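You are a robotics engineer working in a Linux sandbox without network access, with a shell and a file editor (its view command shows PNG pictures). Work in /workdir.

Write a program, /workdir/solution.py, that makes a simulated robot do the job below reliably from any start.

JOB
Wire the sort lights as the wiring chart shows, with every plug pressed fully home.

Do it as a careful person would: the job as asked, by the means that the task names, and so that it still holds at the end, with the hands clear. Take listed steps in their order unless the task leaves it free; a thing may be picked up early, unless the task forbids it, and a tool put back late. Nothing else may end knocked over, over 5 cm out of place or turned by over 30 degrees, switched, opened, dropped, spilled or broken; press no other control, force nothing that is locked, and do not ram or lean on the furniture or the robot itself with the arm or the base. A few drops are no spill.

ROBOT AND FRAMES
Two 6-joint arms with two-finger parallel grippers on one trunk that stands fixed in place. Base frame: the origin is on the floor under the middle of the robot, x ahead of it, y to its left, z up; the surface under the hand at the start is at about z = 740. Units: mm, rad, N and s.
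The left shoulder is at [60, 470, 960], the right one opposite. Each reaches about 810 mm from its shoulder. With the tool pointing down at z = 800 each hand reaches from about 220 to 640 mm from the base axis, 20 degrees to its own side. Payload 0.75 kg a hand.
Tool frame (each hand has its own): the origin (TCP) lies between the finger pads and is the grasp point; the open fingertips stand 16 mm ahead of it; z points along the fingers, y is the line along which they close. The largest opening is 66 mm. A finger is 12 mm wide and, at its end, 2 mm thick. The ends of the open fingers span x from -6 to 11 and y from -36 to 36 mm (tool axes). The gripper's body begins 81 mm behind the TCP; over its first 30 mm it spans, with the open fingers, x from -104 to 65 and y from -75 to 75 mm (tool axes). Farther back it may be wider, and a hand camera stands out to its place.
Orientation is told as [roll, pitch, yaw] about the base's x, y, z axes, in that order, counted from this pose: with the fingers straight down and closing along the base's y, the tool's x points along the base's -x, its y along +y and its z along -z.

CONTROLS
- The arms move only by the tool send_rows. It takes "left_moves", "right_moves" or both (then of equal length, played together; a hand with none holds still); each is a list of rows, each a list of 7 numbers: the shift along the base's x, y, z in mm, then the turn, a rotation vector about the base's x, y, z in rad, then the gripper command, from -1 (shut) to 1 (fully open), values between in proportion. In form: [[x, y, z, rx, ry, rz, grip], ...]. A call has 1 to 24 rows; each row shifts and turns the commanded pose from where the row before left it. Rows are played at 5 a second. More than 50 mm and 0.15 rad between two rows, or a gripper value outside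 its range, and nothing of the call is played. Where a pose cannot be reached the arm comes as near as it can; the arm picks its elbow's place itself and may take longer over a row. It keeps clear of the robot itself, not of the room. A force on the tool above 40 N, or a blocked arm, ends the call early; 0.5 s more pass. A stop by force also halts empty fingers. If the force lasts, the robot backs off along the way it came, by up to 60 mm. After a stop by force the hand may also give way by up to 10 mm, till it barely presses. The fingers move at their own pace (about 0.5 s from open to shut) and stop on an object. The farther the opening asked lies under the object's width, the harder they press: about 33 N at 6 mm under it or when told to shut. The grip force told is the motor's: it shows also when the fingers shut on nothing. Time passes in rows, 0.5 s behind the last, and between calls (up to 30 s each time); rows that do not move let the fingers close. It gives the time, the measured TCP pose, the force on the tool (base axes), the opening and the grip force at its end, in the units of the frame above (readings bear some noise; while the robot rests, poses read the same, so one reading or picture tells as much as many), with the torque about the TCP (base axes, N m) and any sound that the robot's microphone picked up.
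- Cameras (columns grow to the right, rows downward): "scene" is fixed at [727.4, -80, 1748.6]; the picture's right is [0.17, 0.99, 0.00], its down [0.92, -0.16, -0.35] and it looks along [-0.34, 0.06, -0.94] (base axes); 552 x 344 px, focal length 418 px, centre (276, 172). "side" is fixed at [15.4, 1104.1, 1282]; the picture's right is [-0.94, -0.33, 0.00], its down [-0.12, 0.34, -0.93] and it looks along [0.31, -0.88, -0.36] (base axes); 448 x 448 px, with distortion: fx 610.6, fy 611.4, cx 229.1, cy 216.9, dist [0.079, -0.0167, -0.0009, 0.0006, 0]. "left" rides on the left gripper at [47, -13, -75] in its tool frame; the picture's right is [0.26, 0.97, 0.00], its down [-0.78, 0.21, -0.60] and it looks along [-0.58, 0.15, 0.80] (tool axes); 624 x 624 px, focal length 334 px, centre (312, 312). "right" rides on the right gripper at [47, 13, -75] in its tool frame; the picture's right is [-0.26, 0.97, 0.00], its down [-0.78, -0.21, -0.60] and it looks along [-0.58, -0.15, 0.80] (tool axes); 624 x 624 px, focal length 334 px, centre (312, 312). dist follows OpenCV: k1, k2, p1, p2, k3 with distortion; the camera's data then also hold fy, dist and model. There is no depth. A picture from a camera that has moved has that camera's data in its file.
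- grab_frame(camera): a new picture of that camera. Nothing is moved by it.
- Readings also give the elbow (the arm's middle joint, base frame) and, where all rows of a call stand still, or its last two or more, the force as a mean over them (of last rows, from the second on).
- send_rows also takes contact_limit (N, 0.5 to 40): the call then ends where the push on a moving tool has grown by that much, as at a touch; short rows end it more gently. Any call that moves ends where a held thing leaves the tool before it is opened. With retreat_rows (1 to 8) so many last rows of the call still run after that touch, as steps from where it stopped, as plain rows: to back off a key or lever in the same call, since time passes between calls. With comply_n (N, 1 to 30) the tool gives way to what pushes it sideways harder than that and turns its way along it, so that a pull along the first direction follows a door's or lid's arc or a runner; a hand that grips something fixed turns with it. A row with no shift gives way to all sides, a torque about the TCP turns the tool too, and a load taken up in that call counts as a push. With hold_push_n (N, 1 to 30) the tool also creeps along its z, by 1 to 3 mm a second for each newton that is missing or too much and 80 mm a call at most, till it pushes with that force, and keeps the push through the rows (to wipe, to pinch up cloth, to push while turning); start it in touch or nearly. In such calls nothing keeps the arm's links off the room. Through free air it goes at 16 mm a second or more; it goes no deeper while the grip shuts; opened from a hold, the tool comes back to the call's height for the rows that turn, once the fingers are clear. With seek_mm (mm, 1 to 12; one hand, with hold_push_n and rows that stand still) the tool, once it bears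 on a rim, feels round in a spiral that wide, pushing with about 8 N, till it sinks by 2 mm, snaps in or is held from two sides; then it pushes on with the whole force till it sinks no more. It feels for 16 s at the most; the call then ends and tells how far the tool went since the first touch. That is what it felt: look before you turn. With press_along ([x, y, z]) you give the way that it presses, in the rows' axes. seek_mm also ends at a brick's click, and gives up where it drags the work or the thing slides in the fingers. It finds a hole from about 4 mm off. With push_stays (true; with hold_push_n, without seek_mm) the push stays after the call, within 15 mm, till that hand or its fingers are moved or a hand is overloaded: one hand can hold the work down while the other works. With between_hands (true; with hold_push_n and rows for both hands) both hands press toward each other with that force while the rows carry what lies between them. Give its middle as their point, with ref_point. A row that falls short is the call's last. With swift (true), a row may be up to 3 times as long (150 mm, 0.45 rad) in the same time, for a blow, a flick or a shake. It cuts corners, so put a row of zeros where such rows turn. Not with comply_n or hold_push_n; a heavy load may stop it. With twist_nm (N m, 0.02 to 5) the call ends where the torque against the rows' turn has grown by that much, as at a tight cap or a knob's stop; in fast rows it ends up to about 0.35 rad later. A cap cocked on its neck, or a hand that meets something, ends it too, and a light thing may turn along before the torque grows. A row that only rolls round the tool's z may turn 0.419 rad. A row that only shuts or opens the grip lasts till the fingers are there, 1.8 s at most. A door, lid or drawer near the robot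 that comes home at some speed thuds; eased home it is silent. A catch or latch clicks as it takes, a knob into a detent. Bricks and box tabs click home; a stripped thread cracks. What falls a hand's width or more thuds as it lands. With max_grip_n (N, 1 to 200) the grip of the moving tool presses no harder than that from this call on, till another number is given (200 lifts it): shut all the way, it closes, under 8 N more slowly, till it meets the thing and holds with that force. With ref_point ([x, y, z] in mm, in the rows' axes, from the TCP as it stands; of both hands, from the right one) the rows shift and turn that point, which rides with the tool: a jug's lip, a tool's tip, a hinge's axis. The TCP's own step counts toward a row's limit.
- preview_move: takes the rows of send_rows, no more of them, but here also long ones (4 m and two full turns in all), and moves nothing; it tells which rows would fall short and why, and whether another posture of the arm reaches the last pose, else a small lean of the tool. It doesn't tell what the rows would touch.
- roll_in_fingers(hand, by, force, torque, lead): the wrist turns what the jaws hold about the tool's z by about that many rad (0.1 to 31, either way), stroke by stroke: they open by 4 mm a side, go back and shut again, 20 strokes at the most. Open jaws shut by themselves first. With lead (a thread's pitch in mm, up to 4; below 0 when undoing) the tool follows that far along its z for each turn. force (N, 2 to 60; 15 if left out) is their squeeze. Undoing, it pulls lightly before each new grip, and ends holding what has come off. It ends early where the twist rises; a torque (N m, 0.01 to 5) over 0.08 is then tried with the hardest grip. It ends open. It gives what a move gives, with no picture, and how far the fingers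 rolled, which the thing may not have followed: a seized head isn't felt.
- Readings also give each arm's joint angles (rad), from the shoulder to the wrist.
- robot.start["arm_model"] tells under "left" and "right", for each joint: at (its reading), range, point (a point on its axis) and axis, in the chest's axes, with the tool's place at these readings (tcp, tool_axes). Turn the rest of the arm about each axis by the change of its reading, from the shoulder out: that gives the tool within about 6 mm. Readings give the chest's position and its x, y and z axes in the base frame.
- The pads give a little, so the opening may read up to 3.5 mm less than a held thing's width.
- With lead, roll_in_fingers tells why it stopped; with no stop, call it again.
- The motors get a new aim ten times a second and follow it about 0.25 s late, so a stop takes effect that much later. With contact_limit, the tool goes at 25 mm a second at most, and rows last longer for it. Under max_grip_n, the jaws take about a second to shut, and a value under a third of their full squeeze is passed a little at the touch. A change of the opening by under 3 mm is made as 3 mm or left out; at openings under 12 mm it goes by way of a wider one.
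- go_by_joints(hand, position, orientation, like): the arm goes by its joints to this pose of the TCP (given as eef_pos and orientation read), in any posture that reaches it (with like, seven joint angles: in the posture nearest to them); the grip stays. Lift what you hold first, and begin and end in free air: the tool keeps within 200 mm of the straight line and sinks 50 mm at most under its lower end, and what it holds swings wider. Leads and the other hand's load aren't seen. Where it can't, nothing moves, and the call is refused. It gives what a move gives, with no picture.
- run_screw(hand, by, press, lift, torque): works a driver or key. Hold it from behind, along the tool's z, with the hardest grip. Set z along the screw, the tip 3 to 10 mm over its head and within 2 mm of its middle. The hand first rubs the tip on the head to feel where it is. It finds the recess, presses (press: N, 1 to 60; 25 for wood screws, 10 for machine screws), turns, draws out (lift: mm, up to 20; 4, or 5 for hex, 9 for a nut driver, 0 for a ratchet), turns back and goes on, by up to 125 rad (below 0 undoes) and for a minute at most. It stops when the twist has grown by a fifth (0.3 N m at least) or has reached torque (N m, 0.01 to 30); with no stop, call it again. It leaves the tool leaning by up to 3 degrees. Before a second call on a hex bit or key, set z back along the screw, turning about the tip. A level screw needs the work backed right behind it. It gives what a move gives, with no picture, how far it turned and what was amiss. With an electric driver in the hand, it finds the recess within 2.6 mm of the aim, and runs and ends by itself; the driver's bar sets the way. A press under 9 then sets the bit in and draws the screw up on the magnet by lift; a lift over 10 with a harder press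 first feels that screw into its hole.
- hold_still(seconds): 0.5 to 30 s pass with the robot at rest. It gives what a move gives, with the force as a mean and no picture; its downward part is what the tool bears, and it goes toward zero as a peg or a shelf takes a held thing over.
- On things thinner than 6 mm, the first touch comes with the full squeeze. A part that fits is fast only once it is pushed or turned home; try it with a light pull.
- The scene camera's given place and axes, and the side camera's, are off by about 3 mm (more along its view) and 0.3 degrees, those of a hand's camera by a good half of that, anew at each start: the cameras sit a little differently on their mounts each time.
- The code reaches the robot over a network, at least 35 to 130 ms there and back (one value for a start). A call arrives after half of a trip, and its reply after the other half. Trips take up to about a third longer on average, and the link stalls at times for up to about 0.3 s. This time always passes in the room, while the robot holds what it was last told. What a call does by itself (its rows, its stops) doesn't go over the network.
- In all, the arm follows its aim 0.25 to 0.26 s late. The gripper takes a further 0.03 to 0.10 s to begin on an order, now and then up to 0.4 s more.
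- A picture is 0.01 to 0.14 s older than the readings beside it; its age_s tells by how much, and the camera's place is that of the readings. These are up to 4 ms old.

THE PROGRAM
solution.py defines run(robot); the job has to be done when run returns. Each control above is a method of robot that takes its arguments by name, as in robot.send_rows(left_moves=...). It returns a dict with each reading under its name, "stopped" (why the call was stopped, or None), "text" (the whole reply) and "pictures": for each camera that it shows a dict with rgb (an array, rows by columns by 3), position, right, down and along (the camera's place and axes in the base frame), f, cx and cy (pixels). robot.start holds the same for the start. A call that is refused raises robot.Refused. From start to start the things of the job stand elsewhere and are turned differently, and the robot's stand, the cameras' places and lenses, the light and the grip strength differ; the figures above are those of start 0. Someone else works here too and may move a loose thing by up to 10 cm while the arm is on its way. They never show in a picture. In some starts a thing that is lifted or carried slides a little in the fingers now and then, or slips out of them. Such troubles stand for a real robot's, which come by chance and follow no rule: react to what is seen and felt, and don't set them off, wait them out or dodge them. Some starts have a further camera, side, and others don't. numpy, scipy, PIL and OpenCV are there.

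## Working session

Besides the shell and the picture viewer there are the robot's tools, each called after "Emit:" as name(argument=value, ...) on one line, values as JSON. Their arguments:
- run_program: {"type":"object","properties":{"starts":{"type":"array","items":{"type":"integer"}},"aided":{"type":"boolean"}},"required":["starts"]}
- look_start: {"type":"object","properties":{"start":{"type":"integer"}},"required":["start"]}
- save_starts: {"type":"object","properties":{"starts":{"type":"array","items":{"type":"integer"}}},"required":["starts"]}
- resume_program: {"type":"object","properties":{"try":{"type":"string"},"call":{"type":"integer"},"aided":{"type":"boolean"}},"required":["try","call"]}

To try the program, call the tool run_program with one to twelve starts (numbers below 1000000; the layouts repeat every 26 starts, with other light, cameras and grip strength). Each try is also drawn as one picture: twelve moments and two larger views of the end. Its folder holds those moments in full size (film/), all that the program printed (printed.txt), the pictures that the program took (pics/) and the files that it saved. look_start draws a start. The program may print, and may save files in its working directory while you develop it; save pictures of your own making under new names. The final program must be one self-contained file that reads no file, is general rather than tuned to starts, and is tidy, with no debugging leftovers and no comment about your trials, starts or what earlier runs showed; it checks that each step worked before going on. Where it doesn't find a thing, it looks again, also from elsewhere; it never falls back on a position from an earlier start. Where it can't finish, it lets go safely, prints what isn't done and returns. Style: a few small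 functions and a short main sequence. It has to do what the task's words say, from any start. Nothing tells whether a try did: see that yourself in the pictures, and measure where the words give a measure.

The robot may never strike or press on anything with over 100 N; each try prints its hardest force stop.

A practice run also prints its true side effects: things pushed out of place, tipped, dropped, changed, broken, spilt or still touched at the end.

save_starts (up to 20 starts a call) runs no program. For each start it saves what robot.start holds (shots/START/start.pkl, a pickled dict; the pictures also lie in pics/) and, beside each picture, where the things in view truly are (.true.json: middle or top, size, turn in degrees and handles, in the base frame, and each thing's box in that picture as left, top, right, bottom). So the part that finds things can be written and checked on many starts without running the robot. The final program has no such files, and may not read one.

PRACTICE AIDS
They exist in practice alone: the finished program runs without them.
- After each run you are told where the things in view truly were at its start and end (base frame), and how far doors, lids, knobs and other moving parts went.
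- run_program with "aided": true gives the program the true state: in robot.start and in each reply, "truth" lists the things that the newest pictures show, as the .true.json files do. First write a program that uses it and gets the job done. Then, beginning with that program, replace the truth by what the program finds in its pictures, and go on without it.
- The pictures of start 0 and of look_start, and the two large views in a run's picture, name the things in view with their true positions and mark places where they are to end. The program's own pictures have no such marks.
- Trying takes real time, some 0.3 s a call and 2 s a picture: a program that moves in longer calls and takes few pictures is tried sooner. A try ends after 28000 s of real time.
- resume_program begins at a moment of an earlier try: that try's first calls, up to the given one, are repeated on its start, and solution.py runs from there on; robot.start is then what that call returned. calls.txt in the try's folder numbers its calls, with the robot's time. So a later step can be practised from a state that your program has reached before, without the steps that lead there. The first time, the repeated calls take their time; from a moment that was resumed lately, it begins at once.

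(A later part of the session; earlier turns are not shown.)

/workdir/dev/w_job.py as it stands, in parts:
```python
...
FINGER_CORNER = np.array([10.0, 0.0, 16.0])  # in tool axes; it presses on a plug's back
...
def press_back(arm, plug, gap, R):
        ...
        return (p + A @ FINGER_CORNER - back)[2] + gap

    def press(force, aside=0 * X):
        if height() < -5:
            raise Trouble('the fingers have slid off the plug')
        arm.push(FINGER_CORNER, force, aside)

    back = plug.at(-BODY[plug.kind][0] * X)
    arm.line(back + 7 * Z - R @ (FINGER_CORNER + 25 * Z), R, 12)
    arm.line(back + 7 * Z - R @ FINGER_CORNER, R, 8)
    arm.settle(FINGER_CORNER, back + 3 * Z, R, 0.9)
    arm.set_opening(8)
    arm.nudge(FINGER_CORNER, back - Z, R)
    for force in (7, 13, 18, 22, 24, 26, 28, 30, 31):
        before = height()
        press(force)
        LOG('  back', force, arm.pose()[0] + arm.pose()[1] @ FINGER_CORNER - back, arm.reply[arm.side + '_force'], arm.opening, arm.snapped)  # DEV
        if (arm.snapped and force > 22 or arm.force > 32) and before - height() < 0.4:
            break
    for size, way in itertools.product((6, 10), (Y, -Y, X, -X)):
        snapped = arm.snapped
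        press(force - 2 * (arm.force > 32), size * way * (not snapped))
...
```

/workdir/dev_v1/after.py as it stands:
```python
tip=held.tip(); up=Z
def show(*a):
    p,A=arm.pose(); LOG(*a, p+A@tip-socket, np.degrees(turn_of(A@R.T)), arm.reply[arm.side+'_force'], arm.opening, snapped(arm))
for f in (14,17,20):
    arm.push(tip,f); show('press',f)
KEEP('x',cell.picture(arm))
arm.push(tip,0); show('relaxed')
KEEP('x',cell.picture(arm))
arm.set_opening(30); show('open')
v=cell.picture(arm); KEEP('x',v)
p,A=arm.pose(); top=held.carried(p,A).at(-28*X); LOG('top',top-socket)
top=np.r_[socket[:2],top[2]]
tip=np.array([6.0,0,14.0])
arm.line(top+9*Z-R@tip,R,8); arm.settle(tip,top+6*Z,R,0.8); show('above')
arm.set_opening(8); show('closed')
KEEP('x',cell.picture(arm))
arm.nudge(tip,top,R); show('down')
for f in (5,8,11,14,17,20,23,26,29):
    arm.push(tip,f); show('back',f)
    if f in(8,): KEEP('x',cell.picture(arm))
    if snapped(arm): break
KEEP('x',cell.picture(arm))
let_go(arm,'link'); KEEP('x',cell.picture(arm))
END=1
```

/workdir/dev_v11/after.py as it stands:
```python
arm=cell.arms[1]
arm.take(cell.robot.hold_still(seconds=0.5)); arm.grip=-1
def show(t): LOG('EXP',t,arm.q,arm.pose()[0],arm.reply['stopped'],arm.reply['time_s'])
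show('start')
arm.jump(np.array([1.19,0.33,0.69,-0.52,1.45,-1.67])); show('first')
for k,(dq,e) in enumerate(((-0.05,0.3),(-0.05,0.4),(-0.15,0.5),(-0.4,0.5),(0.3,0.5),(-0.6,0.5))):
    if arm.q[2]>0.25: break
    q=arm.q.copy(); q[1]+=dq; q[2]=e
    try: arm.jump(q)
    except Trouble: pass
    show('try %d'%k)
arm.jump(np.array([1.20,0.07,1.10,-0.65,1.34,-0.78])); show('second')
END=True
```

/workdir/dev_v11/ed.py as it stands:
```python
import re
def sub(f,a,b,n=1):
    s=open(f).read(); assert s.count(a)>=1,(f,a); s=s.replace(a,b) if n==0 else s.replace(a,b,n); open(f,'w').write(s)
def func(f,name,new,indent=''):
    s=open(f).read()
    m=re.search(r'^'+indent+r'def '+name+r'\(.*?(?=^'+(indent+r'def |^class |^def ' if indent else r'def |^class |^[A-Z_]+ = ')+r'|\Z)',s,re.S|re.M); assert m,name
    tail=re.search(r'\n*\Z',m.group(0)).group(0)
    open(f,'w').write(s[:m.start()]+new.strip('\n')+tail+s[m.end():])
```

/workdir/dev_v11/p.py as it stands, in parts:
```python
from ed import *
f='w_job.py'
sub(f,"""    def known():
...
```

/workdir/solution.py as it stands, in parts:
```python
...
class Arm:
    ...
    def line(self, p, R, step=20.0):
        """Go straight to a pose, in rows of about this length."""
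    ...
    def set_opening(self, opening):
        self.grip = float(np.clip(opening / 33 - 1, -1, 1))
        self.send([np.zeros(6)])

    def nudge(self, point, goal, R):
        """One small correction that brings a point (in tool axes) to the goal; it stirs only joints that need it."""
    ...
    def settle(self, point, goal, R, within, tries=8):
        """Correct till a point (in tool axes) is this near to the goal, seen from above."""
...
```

```bash
cd /workdir && rm -f dev/after.py; ls runs/057_start245; grep -n "TROUBLE in press" -B16 -A8 runs/057_start245/log.txt | cut -c1-260
```

```text
calls.txt
check
film
film.png
keep
log.txt
pics
printed.txt
solution.py
812-  settle [-0.33 -0.28 -0.88]
813-  probe [0.000 0.000 0.000] 6 [0.43 -0.74 -1.15] [-0.077 0.199 -0.193] [-0.7, 1.0, 5.0] False
814-  probe [0.000 0.000 0.000] 11 [0.44 -0.53 -3.74] [-0.04 0.69 -0.05] [0.2, 2.0, 10.8] False
815-  probe [0.000 0.000 0.000] 14 [0.3 -0.4 -5.4] [-0.32 0.99 -0.21] [2.8, 0.8, 12.6] False
816-  probe [0.000 0.000 0.000] 17 [0.4 -0.2 -7.0] [-0.74 1.25 0.07] [0.8, 0.8, 18.6] False
817-  row 54 99 2.32 [-0.92 -0.17 0.20] [-0.125 0.209 -0.069]
818-socket CONTROLLER DATA [0.99 0.46 0.28] [-0.118 0.180 -0.054]
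819-KEEP 68 stand
820-standing CONTROLLER DATA 0.63 0.99 [0.35 -0.65 -0.84] [-0.04 0.34 0.41]
821-CHECK 611 back 720.80
822-jump left [471.4 291.6 848.9] [0.65 0.37 2.31 -2.27 0.66 2.76] [0.002 -0.006 0.002 -0.002 -0.003 -0.005] 722.00
823-follow left 4 [492.8 291.4 835.9] [0.61 0.44 2.24 -2.32 0.65 2.78] [-0.003 -0.004 0.002 -0.013 -0.003 0.009] 723.30
824-  settle [-0.0 -0.6 5.3]
825-  settle [0.80 0.41 0.17]
826-  settle [0.35 0.91 -0.47]
827-  settle [-0.20 0.73 -1.00]
828:TROUBLE in press stopped in row 1 (left hand): the force on the tool passed its limit at 68 N (the readings are from after the stop); the commanded pose is now the measured one
829-  row 42 83 0.80 [-0.15 0.32 -0.27] [0.027 0.138 0.096]
830-socket CONTROLLER DATA [0.35 -0.56 0.55] [0.026 0.126 0.093]
831-KEEP 69 stand
832-standing CONTROLLER DATA 0.60 0.92 [-0.67 -0.80 2.85] [-0.1 -2.5 -5.8]
833-CHECK 620 back 728.70
834-jump left [471.2 287.3 851.8] [0.66 0.36 2.30 -2.24 0.66 2.73] [-0.000 -0.004 0.003 -0.007 0.001 0.004] 729.90
835-follow left 4 [492.6 287.1 838.9] [0.62 0.43 2.23 -2.30 0.64 2.76] [-0.000 -0.004 0.001 -0.003 -0.003 0.004] 731.30
836-  settle [0.45 -0.96 4.82]
```

```bash
cd /workdir && sed -n 600,640p runs/057_start245/calls.txt | cut -c1-300; sed -n 836,860p runs/057_start245/log.txt | cut -c1-240
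```

```text
600 712.3 s send_rows
601 713.1 s send_rows
602 713.8 s send_rows
603 714.8 s send_rows
604 715.8 s send_rows
605 716.8 s send_rows
606 717.7 s send_rows
607 718.7 s send_rows
608 719.6 s send_rows
609 720.8 s send_rows
610 720.8 s grab_frame
611 722.0 s go_by_joints
612 723.3 s send_rows
613 724.1 s send_rows
614 724.9 s send_rows
615 725.7 s send_rows
616 726.5 s send_rows
617 727.5 s send_rows
618 728.7 s send_rows
619 728.7 s grab_frame
620 729.9 s go_by_joints
621 731.3 s send_rows
622 732.0 s send_rows
623 733.0 s send_rows
624 733.8 s send_rows
625 734.8 s send_rows
626 735.7 s send_rows
627 736.7 s send_rows
628 737.6 s send_rows
629 738.6 s send_rows
630 739.5 s send_rows
631 740.5 s send_rows
632 741.5 s send_rows
633 742.7 s send_rows
634 742.7 s grab_frame
635 746.7 s go_by_joints
636 747.7 s send_rows
637 747.7 s grab_frame
638 750.3 s go_by_joints
639 751.4 s send_rows
640 751.5 s grab_frame
  settle [0.45 -0.96 4.82]
  settle [0.28 0.34 0.73]
  back 7 [0.89 0.74 -0.82] [-3.6, 3.0, 9.4] 7.70 False
HEARD heard: snap
  back 13 [0.64 1.32 -2.75] [-2.6, 3.2, 15.1] 7.70 True
  back 18 [0.99 3.25 -3.70] [-2.8, 4.3, 22.2] 7.90 True
  back 22 [0.70 3.38 -3.94] [-5.7, 3.1, 29.4] 7.90 True
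  back 24 [0.37 3.41 -4.16] [-5.5, 1.5, 32.9] 7.90 True
  rock [0.0 6.0 0.0] [0.41 3.45 -4.22] [-7.2, 3.2, 32.1] 7.90 True
  row 51 88 0.57 [-0.18 0.34 -0.11] [-0.012 0.103 0.089]
socket CONTROLLER DATA [0.33 -0.51 0.33] [-0.010 0.095 0.087]
KEEP 70 stand
standing CONTROLLER DATA 0.64 0.96 [0.16 -0.18 -1.31] [-1.03 -0.16 -0.32]
SEATED CONTROLLER DATA 742.70
CHECK 635 step 742.70
jump left [319.6 261.3 924.2] [0.95 -0.01 2.13 -0.56 1.01 -1.39] [0.001 -0.014 -0.001 0.001 0.006 -0.001] 746.70
  row 26 47 1.61 [-0.01 -0.58 -0.10] [-0.184 0.124 -0.135]
KEEP 71 look
look [365.3 283.6 747.0] 0.94 ('s', 341, 288, 160, 1.06) ('p', 365, 414, 0, 1.35) ('p', 367, 362, 0, 1.33)
  merits (3.1, 1) least 1.50
  lying 0.53 746 [161.  -1.  -3.] 0.43 747 [159.  -2.  -0.] 0.53 747 [160.  -1.  -3.] 0.52 746 [161.  -4.  -5.] 0.89 750 [156.   2.  82.] 0.89 750 [156.   2.  82.] 0.89 750 [156.   2.  82.] 0.89 750 [156.  -1.  82.]
PLAN ['SCANNER DATA'] left 68 [341.3 289.1 750.0] [156.3 1.6 82.4] 0.89 0.89 [0.56 0.60 1.84 0.00 1.03 0.12] 13.02
jump left [364.5 278.9 850.0] [0.55 0.44 1.73 -0.00 1.30 0.13] [0.001 -0.005 0.002 -0.004 -0.001 -0.003] 750.30
follow left 3 [358.7 281.4 794.1] [0.55 0.54 1.79 0.00 1.14 0.13] [-0.001 -0.006 0.001 0.001 0.007 -0.008] 751.40
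  row 0 5 0.00 [0.000 0.000 0.000] [0.000 0.000 0.000]
```

```bash
cd /workdir && cp -r dev dev_v12 2>/dev/null; cd dev && PYTHONPATH=. python3 - <<'E'
from ed import *
sub('w_job.py', """    arm.line(back + 7 * Z - R @ (FINGER_CORNER + 25 * Z), R, 12)
    arm.line(back + 7 * Z - R @ FINGER_CORNER, R, 8)
    arm.settle(FINGER_CORNER, back + 3 * Z, R, 0.9)
    arm.set_opening(8)
    arm.nudge(FINGER_CORNER, back - Z, R)
""", """    arm.line(back + 9 * Z - R @ (FINGER_CORNER + 25 * Z), R, 12)
    arm.line(back + 9 * Z - R @ FINGER_CORNER, R, 8)
    arm.settle(FINGER_CORNER, back + 6 * Z, R, 1.3, 3)
    arm.set_opening(8)
    arm.settle(FINGER_CORNER, back + 3 * Z, R, 0.9, 4)
    arm.nudge(FINGER_CORNER, back - Z, R)
""")
E
cd .. && rm -f dev/resume.txt.bak && cat dev/build.py && cat dev/devlog.py | head -80 && python3 dev/build.py && python3 -c "import ast;ast.parse(open('solution.py').read())"
```

```text
import sys,re
dev='final' not in sys.argv
out=[]
for f in ('w_arm','w_eye','w_plug','w_cell','w_job'):
    for l in open(f'/workdir/dev/{f}.py').read().split('\n'):
        if l.startswith('from w_'): continue
        if l.endswith('# DEV') and not dev: continue
        out.append(l)
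s='\n'.join(out)
if dev: s=s.replace("    cell = Cell(robot)\n    try:\n        survey_bench(cell)\n","    robot = Counted(robot)\n    old = RESUME(robot, globals())\n    cell = old or Cell(robot)\n    try:\n        old or survey_bench(cell)\n")
if dev: s="import sys; sys.path.insert(0,'/workdir/dev')\n"+s
s=re.sub(r'\n{4,}','\n\n\n',s).rstrip()+'\n'
open('/workdir/solution.py','w').write(s); print(len(s.split('\n')),'lines')
import numpy as np, pickle, copy, os
_f=[None]; _n=[0]
def fmt(a):
    if isinstance(a,np.ndarray): return '['+' '.join(('%.3f' if np.abs(a).max()<.3 else '%.2f' if np.abs(a).max()<5 else '%.1f')%v for v in a.ravel())+']'
    if isinstance(a,(float,np.floating)): return '%.2f'%a
    return str(a)
def LOG(*a):
    if os.environ.get('OFFLINE'):
        if os.environ['OFFLINE']=='v': print(*map(fmt,a))
        return
    if _f[0] is None: _f[0]=open('log.txt','w')
    print(*map(fmt,a),file=_f[0],flush=True)
def KEEP(tag,view,**kw):
    if os.environ.get('OFFLINE'): return
    import cv2
    _n[0]+=1; os.makedirs('keep',exist_ok=True); d={k:v for k,v in view.__dict__.items() if k not in('rgb','free','masks','log')}
    d['png']=cv2.imencode('.png',view.rgb.astype(np.uint8))[1]; d['freepng']=cv2.imencode('.png',view.free)[1]
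    D=lambda u:{a:b for a,b in u.__dict__.items() if a in('kind','place','axes','score','crowding','ground')}
    kw={k:(D(v) if hasattr(v,'kind') else [D(u) for u in v] if isinstance(v,list) else v) for k,v in kw.items()}
    pickle.dump((tag,d,kw),open('keep/%03d_%s.pkl'%(_n[0],tag),'wb')); LOG('KEEP',_n[0],tag)

# ---- checkpoints: CHECK(cell,tag,**locals) ; resume with dev/resume.txt = run folder name
_G={}; _calls=[0]
def _rec(*a):
    with open('record.pkl','ab') as f: _P(f).dump(a)
class Counted:
    def __init__(s,r):
        s.__dict__['r']=r; np.random.seed(1)
        if os.path.exists('/workdir/dev/record'): _rec('start',None,dict(r.start))
    def __getattr__(s,k):
        v=getattr(s.r,k)
        if k in('send_rows','go_by_joints','grab_frame','hold_still','preview_move'):
            def f(**kw):
                _calls[0]+=1
                if not os.path.exists('/workdir/dev/record'): return v(**kw)
                try: r=v(**kw)
                except s.r.Refused as e: _rec(k,kw,str(e)); raise
                _rec(k,kw,{a:b for a,b in r.items() if a!='pictures' or k=='grab_frame'}); return r
            return f
        return v
def _rebuild(name): c=_G[name]; return c.__new__(c)
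def _grasp(t): return _G['Grasp'](*t)
def _unpng(b):
    import cv2; return cv2.imdecode(b,-1)
def _unpngf(b): return _unpng(b).astype(np.float32)
class _P(pickle.Pickler):
    def persistent_id(s,o): return 'robot' if isinstance(o,Counted) else None
    def reducer_override(s,o):
        import cv2
        if type(o).__name__=='Grasp' and not isinstance(o,type): return _grasp,(tuple(o),)
        if type(o).__name__ in('Cell','Arm','Survey','Plug','View') and not isinstance(o,type):
            d=dict(o.__dict__)
            if 'masks' in d: d['masks']={}
            if 'reply' in d: d['reply']={k:v for k,v in d['reply'].items() if k!='pictures'}
            return _rebuild,(type(o).__name__,),d
        if isinstance(o,np.ndarray) and o.shape[:2]==(624,624): return (_unpngf if o.dtype==np.float32 else _unpng),(cv2.imencode('.png',o.astype(np.uint8))[1],)
        return NotImplemented
def CHECK(cell,tag,**kw):
    if os.environ.get('OFFLINE'): return
    os.makedirs('check',exist_ok=True)
    _P(open('check/%04d_%s.pkl'%(_calls[0],tag),'wb')).dump((tag,cell,kw)); LOG('CHECK',_calls[0],tag,max(a.reply['time_s'] for a in cell.arms))
def LOADCHECK(path,G,robot=None):
    _G.update(G); u=pickle.Unpickler(open(path,'rb')); u.persistent_load=lambda _:robot
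    return u.load()
def RESUME(robot,G):
    import glob
    if robot.start.get('time_s',1)==0: return None
    run,call=open('/workdir/dev/resume.txt').read().split()[:2]
    found=glob.glob(f'/workdir/runs/{run}*/check/{int(call):04d}_*')
    if found: tag,cell,kw=LOADCHECK(found[-1],G,robot)
    else:
        now=robot.start; robot.__dict__['start']=pickle.load(open('/workdir/shots/%s/start.pkl'%run.split('start')[1],'rb'))
        tag,cell,kw='fresh',G['Cell'](robot),{}
        for a in cell.arms: a.take(now); a.grip=min(a.opening/33-1,1)
    _calls[0]=int(call); LOG('RESUMED',run,call,tag)
    if os.path.exists('/workdir/dev/after.py'):
        H=dict(G); H.update(kw); H['cell']=cell; exec(open('/workdir/dev/after.py').read(),H)
        if H.get('END'): raise SystemExit
    return cell
1888 lines
```

Emit:
run_program(starts=[238,240,245,246,247,248,249,250,251,252,253,254])

```text
start 238: the program ran to its end; ended at 1091 s after 862 calls; force stops 0; side effects: none; picture: runs/058_start238/film.png
truly, at the start (base frame, mm): power lead middle [356.0, 330.0, 743.0]; power plug middle [461.0, 340.0, 746.0], turned -99.0 degrees; power plug middle [453.0, 289.0, 746.0], turned -99.0 degrees; scanner lead middle [327.0, 59.0, 743.0]; scanner plug middle [403.0, 132.0, 746.0], turned -60.0 degrees; scanner plug middle [429.0, 87.0, 746.0], turned -60.0 degrees; link lead middle [326.0, 438.0, 743.0]; link plug middle [433.0, 449.0, 747.0], turned -98.0 degrees; link plug middle [425.0, 398.0, 747.0], turned -98.0 degrees; link lead middle [376.0, 168.0, 743.0]; link plug middle [470.0, 218.0, 747.0], turned -73.0 degrees; link plug middle [485.0, 168.0, 747.0], turned -73.0 degrees; link lead middle [328.0, -38.0, 744.0]; link plug middle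 [427.0, 4.0, 747.0], turned -81.0 degrees; link plug middle [435.0, -47.0, 747.0], turned -81.0 degrees; link lead middle [264.0, -78.0, 743.0]
truly, at the end (base frame, mm): power lead middle [569.0, 358.0, 822.0]; power plug middle [555.0, 470.0, 796.0], turned 179.0 degrees; power plug middle [555.0, 292.0, 796.0], turned 122.0 degrees; scanner lead middle [575.0, 309.0, 872.0]; scanner plug middle [555.0, 242.0, 797.0], turned 90.0 degrees; scanner plug middle [555.0, 380.0, 797.0], turned -91.0 degrees; link lead middle [535.0, 109.0, 813.0]; link plug middle [555.0, 192.0, 794.0], turned 90.0 degrees; link plug middle [555.0, 122.0, 794.0], turned 90.0 degrees; link lead middle [540.0, 71.0, 801.0]; link plug middle [555.0, 78.0, 794.0], turned -90.0 degrees; link plug middle [555.0, 24.0, 794.0], turned 90.0 degrees; link lead middle [547.0, -46.0, 793.0]; link plug middle [555.0, -20.0, 794.0], turned -90.0 degrees; link plug middle [555.0, -74.0, 794.0], turned 90.0 degrees; link lead middle [576.0, -95.0, 842.0]
B OUT - C IN: this hand cannot bring the plug to its socket as it holds it
A OUT - B IN: the plug sits badly in the fingers
CONTROLLER OUT - A IN: the plug sits badly in the fingers
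All leads are wired and their plugs are home.

start 240: the program ran to its end; ended at 889 s after 778 calls; force stops 0; side effects: none; picture: runs/058_start240/film.png
truly, at the start (base frame, mm): power lead middle [307.0, 336.0, 743.0]; power plug middle [410.0, 358.0, 746.0], turned -92.0 degrees; power plug middle [409.0, 306.0, 746.0], turned -92.0 degrees; scanner lead middle [249.0, 160.0, 743.0]; scanner plug middle [351.0, 135.0, 746.0], turned -118.0 degrees; scanner plug middle [327.0, 89.0, 746.0], turned -118.0 degrees; link lead middle [310.0, 415.0, 743.0]; link plug middle [395.0, 482.0, 747.0], turned -65.0 degrees; link plug middle [416.0, 435.0, 747.0], turned -65.0 degrees; link lead middle [265.0, 220.0, 745.0]; link plug middle [367.0, 257.0, 747.0], turned -83.0 degrees; link plug middle [371.0, 204.0, 747.0], turned -83.0 degrees; link lead middle [279.0, -15.0, 743.0]; link plug middle [380.0, 23.0, 747.0], turned -84.0 degrees; link plug middle [386.0, -29.0, 747.0], turned -84.0 degrees; link lead middle [306.0, -175.0, 743.0]
truly, at the end (base frame, mm): power lead middle [500.0, 352.0, 821.0]; power plug middle [505.0, 470.0, 796.0], turned 179.0 degrees; power plug middle [505.0, 292.0, 796.0], turned 90.0 degrees; scanner lead middle [488.0, 279.0, 806.0]; scanner plug middle [505.0, 380.0, 797.0], turned 90.0 degrees; scanner plug middle [505.0, 242.0, 797.0], turned 89.0 degrees; link lead middle [487.0, 114.0, 804.0]; link plug middle [505.0, 192.0, 794.0], turned 90.0 degrees; link plug middle [505.0, 122.0, 794.0], turned 90.0 degrees; link lead middle [560.0, 53.0, 837.0]; link plug middle [505.0, 78.0, 794.0], turned 90.0 degrees; link plug middle [505.0, 24.0, 794.0], turned 90.0 degrees; link lead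 middle [523.0, 1.0, 826.0]; link plug middle [505.0, -74.0, 794.0], turned -89.0 degrees; link plug middle [505.0, -20.0, 794.0], turned 90.0 degrees; link lead middle [507.0, -90.0, 841.0]
All leads are wired and their plugs are home.

start 245: the program ran to its end; ended at 927 s after 822 calls; force stops 0; side effects: none; picture: runs/058_start245/film.png
truly, at the start (base frame, mm): power lead middle [270.0, 388.0, 743.0]; power plug middle [372.0, 415.0, 746.0], turned -90.0 degrees; power plug middle [372.0, 363.0, 746.0], turned -90.0 degrees; scanner lead middle [299.0, 142.0, 745.0]; scanner plug middle [405.0, 136.0, 746.0], turned -107.0 degrees; scanner plug middle [388.0, 86.0, 746.0], turned -106.0 degrees; link lead middle [263.0, 481.0, 743.0]; link plug middle [368.0, 504.0, 747.0], turned -91.0 degrees; link plug middle [367.0, 452.0, 747.0], turned -91.0 degrees; link lead middle [293.0, 191.0, 743.0]; link plug middle [374.0, 261.0, 747.0], turned -63.0 degrees; link plug middle [398.0, 215.0, 747.0], turned -63.0 degrees; link lead middle [265.0, 57.0, 743.0]; link plug middle [370.0, 36.0, 747.0], turned -115.0 degrees; link plug middle [348.0, -11.0, 747.0], turned -115.0 degrees; link lead middle [286.0, -71.0, 743.0]
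truly, at the end (base frame, mm): power lead middle [503.0, 401.0, 822.0]; power plug middle [505.0, 520.0, 796.0], turned 178.0 degrees; power plug middle [504.0, 343.0, 798.0], turned 87.0 degrees; scanner lead middle [513.0, 330.0, 811.0]; scanner plug middle [505.0, 292.0, 797.0], turned 90.0 degrees; scanner plug middle [506.0, 430.0, 797.0], turned -90.0 degrees; link lead middle [550.0, 219.0, 877.0]; link plug middle [505.0, 172.0, 794.0], turned 90.0 degrees; link plug middle [505.0, 242.0, 794.0], turned 89.0 degrees; link lead middle [487.0, 58.0, 803.0]; link plug middle [505.0, 128.0, 794.0], turned 90.0 degrees; link plug middle [505.0, 74.0, 794.0], turned 90.0 degrees; link lead middle [460.0, -25.0, 841.0]; link plug middle [505.0, 30.0, 794.0], turned 88.0 degrees; link plug middle [505.0, -24.0, 794.0], turned -90.0 degrees; link lead middle [491.0, -49.0, 808.0]
All leads are wired and their plugs are home.

start 246: the program ran to its end; ended at 1013 s after 886 calls; force stops 0; side effects: none; picture: runs/058_start246/film.png
truly, at the start (base frame, mm): power lead middle [332.0, 242.0, 743.0]; power plug middle [429.0, 283.0, 746.0], turned -82.0 degrees; power plug middle [436.0, 231.0, 746.0], turned -82.0 degrees; scanner lead middle [312.0, 8.0, 745.0]; scanner plug middle [410.0, 45.0, 746.0], turned -83.0 degrees; scanner plug middle [416.0, -7.0, 746.0], turned -84.0 degrees; link lead middle [322.0, 373.0, 743.0]; link plug middle [427.0, 396.0, 747.0], turned -92.0 degrees; link plug middle [425.0, 344.0, 747.0], turned -92.0 degrees; link lead middle [333.0, 117.0, 743.0]; link plug middle [416.0, 185.0, 747.0], turned -65.0 degrees; link plug middle [438.0, 138.0, 747.0], turned -65.0 degrees; link lead middle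 [320.0, -58.0, 744.0]; link plug middle [426.0, -61.0, 747.0], turned -107.0 degrees; link plug middle [414.0, -112.0, 747.0], turned -105.0 degrees; link lead middle [280.0, -201.0, 743.0]
truly, at the end (base frame, mm): power lead middle [543.0, 306.0, 818.0]; power plug middle [555.0, 420.0, 796.0], turned -180.0 degrees; power plug middle [555.0, 242.0, 796.0], turned 89.0 degrees; scanner lead middle [527.0, 234.0, 812.0]; scanner plug middle [555.0, 192.0, 797.0], turned 88.0 degrees; scanner plug middle [555.0, 330.0, 797.0], turned -90.0 degrees; link lead middle [536.0, 67.0, 802.0]; link plug middle [555.0, 142.0, 794.0], turned 90.0 degrees; link plug middle [555.0, 73.0, 794.0], turned 90.0 degrees; link lead middle [534.0, -21.0, 883.0]; link plug middle [555.0, 29.0, 794.0], turned 90.0 degrees; link plug middle [555.0, -26.0, 794.0], turned -90.0 degrees; link lead middle [576.0, -48.0, 825.0]; link plug middle [555.0, -124.0, 794.0], turned -89.0 degrees; link plug middle [555.0, -70.0, 794.0], turned 90.0 degrees; link lead middle [555.0, -143.0, 823.0]
D OUT - BUZZER IN: the arm has not arrived
CONTROLLER OUT - A IN: this hand cannot bring the plug to its socket as it holds it
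All leads are wired and their plugs are home.

start 247: the program ran to its end; ended at 1089 s after 913 calls; force stops 0; side effects: none; picture: runs/058_start247/film.png
truly, at the start (base frame, mm): power lead middle [360.0, 184.0, 743.0]; power plug middle [439.0, 254.0, 746.0], turned -63.0 degrees; power plug middle [463.0, 207.0, 746.0], turned -63.0 degrees; scanner lead middle [279.0, 48.0, 743.0]; scanner plug middle [375.0, 92.0, 746.0], turned -79.0 degrees; scanner plug middle [384.0, 41.0, 746.0], turned -79.0 degrees; link lead middle [364.0, 379.0, 743.0]; link plug middle [471.0, 396.0, 747.0], turned -95.0 degrees; link plug middle [466.0, 344.0, 747.0], turned -95.0 degrees; link lead middle [364.0, 71.0, 749.0]; link plug middle [463.0, 112.0, 747.0], turned -83.0 degrees; link plug middle [470.0, 60.0, 747.0], turned -83.0 degrees; link lead middle [337.0, -87.0, 743.0]; link plug middle [439.0, -119.0, 747.0], turned -121.0 degrees; link plug middle [412.0, -163.0, 747.0], turned -121.0 degrees; link lead middle [355.0, -216.0, 743.0]
truly, at the end (base frame, mm): power lead middle [551.0, 263.0, 810.0]; power plug middle [555.0, 192.0, 796.0], turned 89.0 degrees; power plug middle [555.0, 370.0, 796.0], turned 0.0 degrees; scanner lead middle [586.0, 209.0, 857.0]; scanner plug middle [555.0, 142.0, 797.0], turned 90.0 degrees; scanner plug middle [555.0, 280.0, 797.0], turned -90.0 degrees; link lead middle [531.0, 17.0, 804.0]; link plug middle [555.0, 92.0, 794.0], turned 90.0 degrees; link plug middle [555.0, 22.0, 794.0], turned 90.0 degrees; link lead middle [536.0, -27.0, 794.0]; link plug middle [555.0, -76.0, 794.0], turned -90.0 degrees; link plug middle [555.0, -22.0, 794.0], turned 90.0 degrees; link lead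 middle [583.0, -103.0, 808.0]; link plug middle [555.0, -121.0, 794.0], turned 90.0 degrees; link plug middle [555.0, -174.0, 794.0], turned 90.0 degrees; link lead middle [555.0, -188.0, 829.0]
A OUT - B IN: this hand cannot bring the plug to its socket as it holds it
CONTROLLER OUT - A IN: this hand cannot bring the plug to its socket as it holds it
CONTROLLER OUT - A IN: the plug sits badly in the fingers
CONTROLLER OUT - A IN: the fingers do not come down beside the plug
All leads are wired and their plugs are home.

start 248: the program ran to its end; ended at 911 s after 812 calls; force stops 0; side effects: none; picture: runs/058_start248/film.png
truly, at the start (base frame, mm): power lead middle [262.0, 127.0, 743.0]; power plug middle [361.0, 163.0, 746.0], turned -84.0 degrees; power plug middle [367.0, 111.0, 746.0], turned -84.0 degrees; scanner lead middle [286.0, 6.0, 745.0]; scanner plug middle [386.0, -30.0, 747.0], turned -122.0 degrees; scanner plug middle [355.0, -72.0, 746.0], turned -123.0 degrees; link lead middle [304.0, 284.0, 743.0]; link plug middle [404.0, 325.0, 747.0], turned -82.0 degrees; link plug middle [412.0, 273.0, 747.0], turned -82.0 degrees; link lead middle [296.0, 31.0, 745.0]; link plug middle [392.0, 72.0, 747.0], turned -84.0 degrees; link plug middle [407.0, 20.0, 747.0], turned -86.0 degrees; link lead middle [263.0, -163.0, 743.0]; link plug middle [370.0, -169.0, 747.0], turned -107.0 degrees; link plug middle [355.0, -219.0, 747.0], turned -107.0 degrees; link lead middle [309.0, -310.0, 743.0]
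truly, at the end (base frame, mm): power lead middle [511.0, 207.0, 814.0]; power plug middle [505.0, 142.0, 796.0], turned 89.0 degrees; power plug middle [504.0, 320.0, 796.0], turned -1.0 degrees; scanner lead middle [486.0, 138.0, 802.0]; scanner plug middle [505.0, 92.0, 797.0], turned 91.0 degrees; scanner plug middle [505.0, 230.0, 797.0], turned -91.0 degrees; link lead middle [512.0, -26.0, 815.0]; link plug middle [505.0, 42.0, 794.0], turned 90.0 degrees; link plug middle [505.0, -28.0, 794.0], turned 90.0 degrees; link lead middle [495.0, -52.0, 798.0]; link plug middle [505.0, -126.0, 794.0], turned -90.0 degrees; link plug middle [505.0, -72.0, 794.0], turned 90.0 degrees; link lead middle [544.0, -159.0, 856.0]; link plug middle [505.0, -170.0, 794.0], turned 90.0 degrees; link plug middle [505.0, -224.0, 794.0], turned 90.0 degrees; link lead middle [497.0, -278.0, 883.0]
All leads are wired and their plugs are home.

start 249: the program ran to its end; ended at 988 s after 832 calls; force stops 0; side effects: none; picture: runs/058_start249/film.png
truly, at the start (base frame, mm): power lead middle [367.0, 192.0, 743.0]; power plug middle [463.0, 236.0, 746.0], turned -79.0 degrees; power plug middle [472.0, 185.0, 746.0], turned -79.0 degrees; scanner lead middle [345.0, -37.0, 743.0]; scanner plug middle [429.0, 23.0, 746.0], turned -64.0 degrees; scanner plug middle [451.0, -24.0, 746.0], turned -64.0 degrees; link lead middle [324.0, 331.0, 743.0]; link plug middle [417.0, 385.0, 747.0], turned -74.0 degrees; link plug middle [431.0, 335.0, 747.0], turned -74.0 degrees; link lead middle [354.0, 119.0, 743.0]; link plug middle [457.0, 148.0, 747.0], turned -89.0 degrees; link plug middle [459.0, 96.0, 747.0], turned -89.0 degrees; link lead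 middle [281.0, -110.0, 743.0]; link plug middle [380.0, -70.0, 747.0], turned -82.0 degrees; link plug middle [388.0, -121.0, 747.0], turned -82.0 degrees; link lead middle [267.0, -293.0, 743.0]
truly, at the end (base frame, mm): power lead middle [558.0, 257.0, 813.0]; power plug middle [555.0, 192.0, 796.0], turned 90.0 degrees; power plug middle [555.0, 370.0, 796.0], turned 0.0 degrees; scanner lead middle [521.0, 185.0, 817.0]; scanner plug middle [555.0, 142.0, 797.0], turned 89.0 degrees; scanner plug middle [555.0, 280.0, 797.0], turned -92.0 degrees; link lead middle [535.0, 13.0, 809.0]; link plug middle [555.0, 92.0, 794.0], turned 90.0 degrees; link plug middle [555.0, 22.0, 794.0], turned 90.0 degrees; link lead middle [533.0, -18.0, 795.0]; link plug middle [555.0, -76.0, 794.0], turned -89.0 degrees; link plug middle [555.0, -22.0, 794.0], turned 90.0 degrees; link lead middle [569.0, -97.0, 826.0]; link plug middle [555.0, -174.0, 794.0], turned -90.0 degrees; link plug middle [555.0, -121.0, 794.0], turned 90.0 degrees; link lead middle [547.0, -242.0, 884.0]
A OUT - B IN: this hand cannot bring the plug to its socket as it holds it
CONTROLLER OUT - A IN: this hand cannot bring the plug to its socket as it holds it
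All leads are wired and their plugs are home.

start 250: the program ran to its end; ended at 1000 s after 831 calls; force stops 0; side effects: none; picture: runs/058_start250/film.png
truly, at the start (base frame, mm): power lead middle [365.0, 364.0, 743.0]; power plug middle [470.0, 350.0, 746.0], turned -112.0 degrees; power plug middle [451.0, 301.0, 746.0], turned -112.0 degrees; scanner lead middle [367.0, 65.0, 743.0]; scanner plug middle [468.0, 100.0, 746.0], turned -84.0 degrees; scanner plug middle [470.0, 48.0, 746.0], turned -88.0 degrees; link lead middle [364.0, 438.0, 743.0]; link plug middle [469.0, 459.0, 747.0], turned -93.0 degrees; link plug middle [467.0, 407.0, 747.0], turned -93.0 degrees; link lead middle [328.0, 239.0, 743.0]; link plug middle [435.0, 230.0, 747.0], turned -109.0 degrees; link plug middle [418.0, 180.0, 747.0], turned -109.0 degrees; link lead middle [317.0, 6.0, 743.0]; link plug middle [423.0, -14.0, 747.0], turned -112.0 degrees; link plug middle [401.0, -61.0, 747.0], turned -116.0 degrees; link lead middle [304.0, -168.0, 743.0]
truly, at the end (base frame, mm): power lead middle [577.0, 384.0, 884.0]; power plug middle [555.0, 292.0, 796.0], turned 91.0 degrees; power plug middle [555.0, 470.0, 796.0], turned 90.0 degrees; scanner lead middle [576.0, 303.0, 859.0]; scanner plug middle [555.0, 242.0, 797.0], turned 89.0 degrees; scanner plug middle [555.0, 380.0, 797.0], turned -91.0 degrees; link lead middle [544.0, 103.0, 818.0]; link plug middle [555.0, 192.0, 794.0], turned 90.0 degrees; link plug middle [555.0, 122.0, 794.0], turned 90.0 degrees; link lead middle [536.0, 6.0, 805.0]; link plug middle [555.0, 78.0, 794.0], turned 90.0 degrees; link plug middle [555.0, 24.0, 794.0], turned 89.0 degrees; link lead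 middle [566.0, 9.0, 827.0]; link plug middle [555.0, -74.0, 794.0], turned -90.0 degrees; link plug middle [555.0, -20.0, 794.0], turned 90.0 degrees; link lead middle [595.0, -161.0, 881.0]
A OUT - B IN: the plug sits badly in the fingers
All leads are wired and their plugs are home.

start 251: the program ran to its end; ended at 1056 s after 910 calls; force stops 0; side effects: none; picture: runs/058_start251/film.png
truly, at the start (base frame, mm): power lead middle [359.0, 152.0, 743.0]; power plug middle [461.0, 176.0, 746.0], turned -91.0 degrees; power plug middle [462.0, 125.0, 746.0], turned -94.0 degrees; scanner lead middle [338.0, -95.0, 743.0]; scanner plug middle [439.0, -53.0, 746.0], turned -75.0 degrees; scanner plug middle [438.0, -103.0, 746.0], turned -78.0 degrees; link lead middle [344.0, 328.0, 743.0]; link plug middle [451.0, 319.0, 747.0], turned -108.0 degrees; link plug middle [435.0, 270.0, 747.0], turned -108.0 degrees; link lead middle [337.0, 49.0, 743.0]; link plug middle [441.0, 66.0, 747.0], turned -93.0 degrees; link plug middle [441.0, 22.0, 747.0], turned -96.0 degrees; link lead middle [360.0, -180.0, 743.0]; link plug middle [464.0, -165.0, 747.0], turned -96.0 degrees; link plug middle [463.0, -214.0, 747.0], turned -98.0 degrees; link lead middle [349.0, -325.0, 743.0]
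truly, at the end (base frame, mm): power lead middle [548.0, 207.0, 812.0]; power plug middle [555.0, 142.0, 796.0], turned 91.0 degrees; power plug middle [555.0, 320.0, 796.0], turned 0.0 degrees; scanner lead middle [532.0, 135.0, 803.0]; scanner plug middle [555.0, 230.0, 797.0], turned 89.0 degrees; scanner plug middle [555.0, 92.0, 797.0], turned 89.0 degrees; link lead middle [573.0, -11.0, 892.0]; link plug middle [555.0, -28.0, 794.0], turned 90.0 degrees; link plug middle [555.0, 42.0, 794.0], turned 90.0 degrees; link lead middle [529.0, -69.0, 795.0]; link plug middle [555.0, -126.0, 794.0], turned -90.0 degrees; link plug middle [555.0, -72.0, 794.0], turned 90.0 degrees; link lead middle [555.0, -146.0, 817.0]; link plug middle [555.0, -170.0, 794.0], turned 90.0 degrees; link plug middle [555.0, -224.0, 794.0], turned 91.0 degrees; link lead middle [537.0, -250.0, 807.0]
C OUT - D IN: this hand cannot bring the plug to its socket as it holds it
D OUT - BUZZER IN: the arm has not arrived
SCANNER DATA - CONTROLLER DATA: this hand cannot bring the plug to its socket as it holds it
SCANNER DATA - CONTROLLER DATA: this hand cannot bring the plug to its socket as it holds it
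All leads are wired and their plugs are home.

start 252: the program ran to its end; ended at 1094 s after 905 calls; force stops 0; side effects: none; picture: runs/058_start252/film.png
truly, at the start (base frame, mm): power lead middle [285.0, 255.0, 745.0]; power plug middle [391.0, 270.0, 746.0], turned -97.0 degrees; power plug middle [382.0, 219.0, 746.0], turned -97.0 degrees; scanner lead middle [286.0, -65.0, 745.0]; scanner plug middle [363.0, 9.0, 746.0], turned -57.0 degrees; scanner plug middle [387.0, -39.0, 747.0], turned -61.0 degrees; link lead middle [288.0, 396.0, 743.0]; link plug middle [396.0, 391.0, 747.0], turned -107.0 degrees; link plug middle [381.0, 341.0, 747.0], turned -107.0 degrees; link lead middle [288.0, 182.0, 745.0]; link plug middle [391.0, 155.0, 747.0], turned -117.0 degrees; link plug middle [367.0, 108.0, 747.0], turned -120.0 degrees; link lead middle [320.0, -100.0, 743.0]; link plug middle [427.0, -98.0, 747.0], turned -102.0 degrees; link plug middle [416.0, -149.0, 747.0], turned -100.0 degrees; link lead middle [323.0, -201.0, 743.0]
truly, at the end (base frame, mm): power lead middle [501.0, 255.0, 818.0]; power plug middle [505.0, 192.0, 796.0], turned 91.0 degrees; power plug middle [505.0, 370.0, 796.0], turned -1.0 degrees; scanner lead middle [489.0, 190.0, 804.0]; scanner plug middle [505.0, 142.0, 797.0], turned 91.0 degrees; scanner plug middle [505.0, 280.0, 797.0], turned -91.0 degrees; link lead middle [492.0, 53.0, 801.0]; link plug middle [505.0, 92.0, 794.0], turned -90.0 degrees; link plug middle [505.0, 22.0, 794.0], turned 90.0 degrees; link lead middle [511.0, -104.0, 834.0]; link plug middle [505.0, -22.0, 794.0], turned 89.0 degrees; link plug middle [505.0, -76.0, 794.0], turned -90.0 degrees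; link lead middle [548.0, -110.0, 848.0]; link plug middle [505.0, -174.0, 794.0], turned 90.0 degrees; link plug middle [505.0, -120.0, 794.0], turned 90.0 degrees; link lead middle [480.0, -212.0, 797.0]
C OUT - D IN: this hand cannot bring the plug to its socket as it holds it
CONTROLLER OUT - A IN: the plug sits badly in the fingers
All leads are wired and their plugs are home.

start 253: the program ran to its end; ended at 1205 s after 1051 calls; force stops 0; side effects: none; picture: runs/058_start253/film.png
truly, at the start (base frame, mm): power lead middle [356.0, 210.0, 743.0]; power plug middle [440.0, 275.0, 746.0], turned -66.0 degrees; power plug middle [461.0, 227.0, 746.0], turned -66.0 degrees; scanner lead middle [372.0, 35.0, 744.0]; scanner plug middle [473.0, 62.0, 746.0], turned -88.0 degrees; scanner plug middle [475.0, 11.0, 746.0], turned -91.0 degrees; link lead middle [329.0, 368.0, 743.0]; link plug middle [436.0, 380.0, 747.0], turned -97.0 degrees; link plug middle [430.0, 329.0, 747.0], turned -97.0 degrees; link lead middle [347.0, 101.0, 745.0]; link plug middle [429.0, 177.0, 747.0], turned -60.0 degrees; link plug middle [445.0, 130.0, 747.0], turned -58.0 degrees; link lead middle [373.0, -76.0, 743.0]; link plug middle [480.0, -71.0, 747.0], turned -101.0 degrees; link plug middle [470.0, -122.0, 747.0], turned -101.0 degrees; link lead middle [292.0, -237.0, 743.0]
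truly, at the end (base frame, mm): power lead middle [555.0, 314.0, 828.0]; power plug middle [555.0, 242.0, 796.0], turned 89.0 degrees; power plug middle [555.0, 420.0, 796.0], turned -91.0 degrees; scanner lead middle [560.0, 224.0, 812.0]; scanner plug middle [556.0, 194.0, 798.0], turned -90.0 degrees; scanner plug middle [555.0, 331.0, 797.0], turned -89.0 degrees; link lead middle [512.0, 76.0, 831.0]; link plug middle [555.0, 72.0, 794.0], turned 90.0 degrees; link plug middle [555.0, 142.0, 794.0], turned -89.0 degrees; link lead middle [606.0, -15.0, 868.0]; link plug middle [555.0, -26.0, 794.0], turned 90.0 degrees; link plug middle [555.0, 28.0, 794.0], turned 90.0 degrees; link lead middle [545.0, -52.0, 805.0]; link plug middle [555.0, -70.0, 794.0], turned 90.0 degrees; link plug middle [555.0, -124.0, 794.0], turned 90.0 degrees; link lead middle [608.0, -214.0, 850.0]
B OUT - C IN: this hand cannot bring the plug to its socket as it holds it
SCANNER DATA - CONTROLLER DATA: the fingers do not come down beside the plug
SCANNER DATA - CONTROLLER DATA: the fingers do not come down beside the plug
SCANNER DATA - CONTROLLER DATA: the plug sits badly in the fingers
All leads are wired and their plugs are home.

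start 254: the program ran to its end; ended at 1117 s after 928 calls; force stops 1, the hardest at 46 N; side effects: none; picture: runs/058_start254/film.png
truly, at the start (base frame, mm): power lead middle [361.0, 229.0, 743.0]; power plug middle [462.0, 200.0, 746.0], turned -120.0 degrees; power plug middle [435.0, 155.0, 746.0], turned -120.0 degrees; scanner lead middle [364.0, -104.0, 743.0]; scanner plug middle [460.0, -60.0, 746.0], turned -80.0 degrees; scanner plug middle [469.0, -112.0, 746.0], turned -80.0 degrees; link lead middle [345.0, 323.0, 743.0]; link plug middle [449.0, 352.0, 747.0], turned -88.0 degrees; link plug middle [450.0, 300.0, 747.0], turned -88.0 degrees; link lead middle [323.0, 29.0, 743.0]; link plug middle [427.0, 59.0, 747.0], turned -88.0 degrees; link plug middle [429.0, 7.0, 747.0], turned -88.0 degrees; link lead middle [354.0, -198.0, 743.0]; link plug middle [460.0, -178.0, 747.0], turned -93.0 degrees; link plug middle [457.0, -230.0, 747.0], turned -93.0 degrees; link lead middle [298.0, -330.0, 743.0]
truly, at the end (base frame, mm): power lead middle [559.0, 235.0, 873.0]; power plug middle [555.0, 320.0, 796.0], turned 180.0 degrees; power plug middle [554.0, 141.0, 797.0], turned 93.0 degrees; scanner lead middle [532.0, 167.0, 821.0]; scanner plug middle [555.0, 230.0, 797.0], turned -88.0 degrees; scanner plug middle [555.0, 93.0, 797.0], turned 91.0 degrees; link lead middle [552.0, -29.0, 811.0]; link plug middle [555.0, -28.0, 794.0], turned 91.0 degrees; link plug middle [555.0, 42.0, 794.0], turned 90.0 degrees; link lead middle [536.0, -83.0, 798.0]; link plug middle [555.0, -126.0, 794.0], turned -90.0 degrees; link plug middle [555.0, -72.0, 794.0], turned 90.0 degrees; link lead middle [556.0, -147.0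, 819.0]; link plug middle [555.0, -170.0, 794.0], turned 90.0 degrees; link plug middle [555.0, -224.0, 794.0], turned 90.0 degrees; link lead middle [550.0, -239.0, 827.0]
pressing in BUZZER IN: stopped in row 2 (right hand): the force on the tool passed its limit at 46 N (the readings are from after the stop); the commanded pose is now the measured one
A OUT - B IN: this hand cannot bring the plug to its socket as it holds it
CONTROLLER OUT - A IN: this hand cannot bring the plug to its socket as it holds it
CONTROLLER OUT - A IN: this hand cannot bring the plug to its socket as it holds it
SCANNER DATA - CONTROLLER DATA: this hand cannot bring the plug to its socket as it holds it
All leads are wired and their plugs are home.
```

```bash
cd /workdir; grep -n "CARRY CONTROLLER DC" -A75 runs/058_start245/log.txt | grep -v "^.*jump\|follow\|  row" | cut -c1-200 | head -70; echo ......; grep -n "standing CONTROLLER DC\|AGAIN\|ANEW" runs/058_start245/log.txt
```

```text
889:CARRY CONTROLLER DC 0 [265.7 411.9 740.0] 
894-DRAW 0 0 [0.79 -0.60 1.77 -0.53 1.42 -2.39]
895-  creep [300.7 362.8 1210.0] [300.4 356.5 1214.6] [0.79 -0.60 1.75 -0.50 1.41 -2.41] [-1.4, 3.3, -6.8] 764.40
896-KEEP 76 dbg
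902-REFUSED left [0.08 -0.79 2.82 0.36 0.20 -0.24] [0.42 -0.27 2.75 0.70 -0.56 -0.46] [388.1 406.9 940.0] it found no way there; nothing moved
905-CHECK 662 hover 775.00
907-KEEP 77 held
908-held 0.39 [1.46 -0.04 -0.69] [-0.18 -0.67 -0.25]
909-socket CONTROLLER DC [0.64 -0.93 -0.05] [-0.054 -0.045 0.088]
912-  settle [1.37 -0.71 3.53]
913-  settle [1.89 -1.03 1.37]
914-  settle [-0.15 -1.37 -0.78]
915-  settle [-0.68 0.39 -1.33]
916-  settle [-0.68 0.39 -1.33]
917-  settle [-0.68 0.39 -1.33]
918-  settle [-1.08 0.41 -2.05]
919-  settle [0.21 0.46 -2.90]
920-  probe [0.000 0.000 0.000] 6 [0.63 0.18 -3.44] [-0.02 0.52 0.12] [0.7, 1.2, 5.4] False
921-  probe [0.000 0.000 0.000] 11 [1.0 -0.0 -6.6] [-0.34 1.00 0.12] [2.4, 0.2, 11.5] False
922-  probe [0.000 0.000 0.000] 14 [0.8 0.2 -7.9] [-0.40 1.45 0.05] [-1.6, 1.7, 16.7] False
924-KEEP 78 stand
925-standing CONTROLLER DC 0.54 1.00 [-0.04 -0.76 3.26] [0.18 -0.76 1.64]
926-CHECK 680 back 789.80
929-  settle [-0.17 -0.75 4.19]
930-  settle [-0.20 -0.57 -0.82]
931-  settle [0.44 -0.46 2.29]
932-  settle [0.69 0.82 1.12]
933-  settle [0.46 0.71 -0.48]
934-  back 7 [0.05 -0.98 -0.15] [-2.9, 2.1, 9.2] 8.20 False
935-  back 13 [-0.18 -1.27 -1.60] [-1.4, 1.8, 16.9] 8.20 False
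936-  back 18 [-0.26 -0.93 -2.41] [-3.5, 2.5, 23.3] 8.20 False
937-HEARD heard: snap
938-  back 22 [-1.18 -0.71 -4.07] [-5.3, 3.4, 29.3] 8.20 True
939-  back 24 [-1.03 -0.63 -4.18] [-6.2, 2.5, 32.5] 8.20 True
940-  rock [0.0 6.0 0.0] [-0.49 -0.26 -4.19] [-6.4, 2.4, 30.5] 8.20 True
942-socket CONTROLLER DC [0.45 -1.39 -0.11] [0.052 0.065 0.215]
943-KEEP 79 stand
944-standing CONTROLLER DC 0.57 1.00 [-0.47 0.22 0.95] [4.73 -0.15 2.32]
945-SEATED CONTROLLER DC 805.00
946-CHECK 697 step 805.00
951-KEEP 80 look
952-look [365.7 394.4 747.0] 0.96 ('p', 337, 402, 160, 1.28)
953-  merits (3.3, 1) least 1.50
954-  lying 0.74 750 [155.  13.   2.] 0.74 750 [155.  13.   2.]
955-PLAN ['POWER DC'] left 56 [339.4 401.9 750.2] [155.1 13.1 2.2] 0.74 0.00 [0.30 0.50 2.04 -0.11 0.93 -0.07] 0.00
959-  lying 0.71 751 [155.  19.  -0.] 0.71 751 [155.  19.  -0.]
960-KEEP 81 near
961-near 0.71 [340.0 401.6 751.4] [154.8 19.2 -0.0] was [339.4 401.9 750.2] [155.1 13.1 2.2]
962-CANT 0 -0.04 56
......
925:standing CONTROLLER DC 0.54 1.00 [-0.04 -0.76 3.26] [0.18 -0.76 1.64]
944:standing CONTROLLER DC 0.57 1.00 [-0.47 0.22 0.95] [4.73 -0.15 2.32]
1078:standing CONTROLLER DC 0.52 1.00 [-0.16 0.94 1.38] [-0.63 -0.08 1.78]
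1079:AGAIN CONTROLLER DC
1084:standing CONTROLLER DC 0.46 1.00 [-0.29 0.76 1.46] [1.10 0.07 2.14]
1088:standing CONTROLLER DC 0.46 1.00 [-0.33 0.83 1.50] [2.48 0.03 2.15]
1105:standing CONTROLLER DC 0.53 1.00 [-0.62 0.59 1.36] [3.52 -0.56 3.09]
1124:standing CONTROLLER DC 0.54 1.00 [-0.81 0.35 0.47] [5.1 -0.8 3.2]
```

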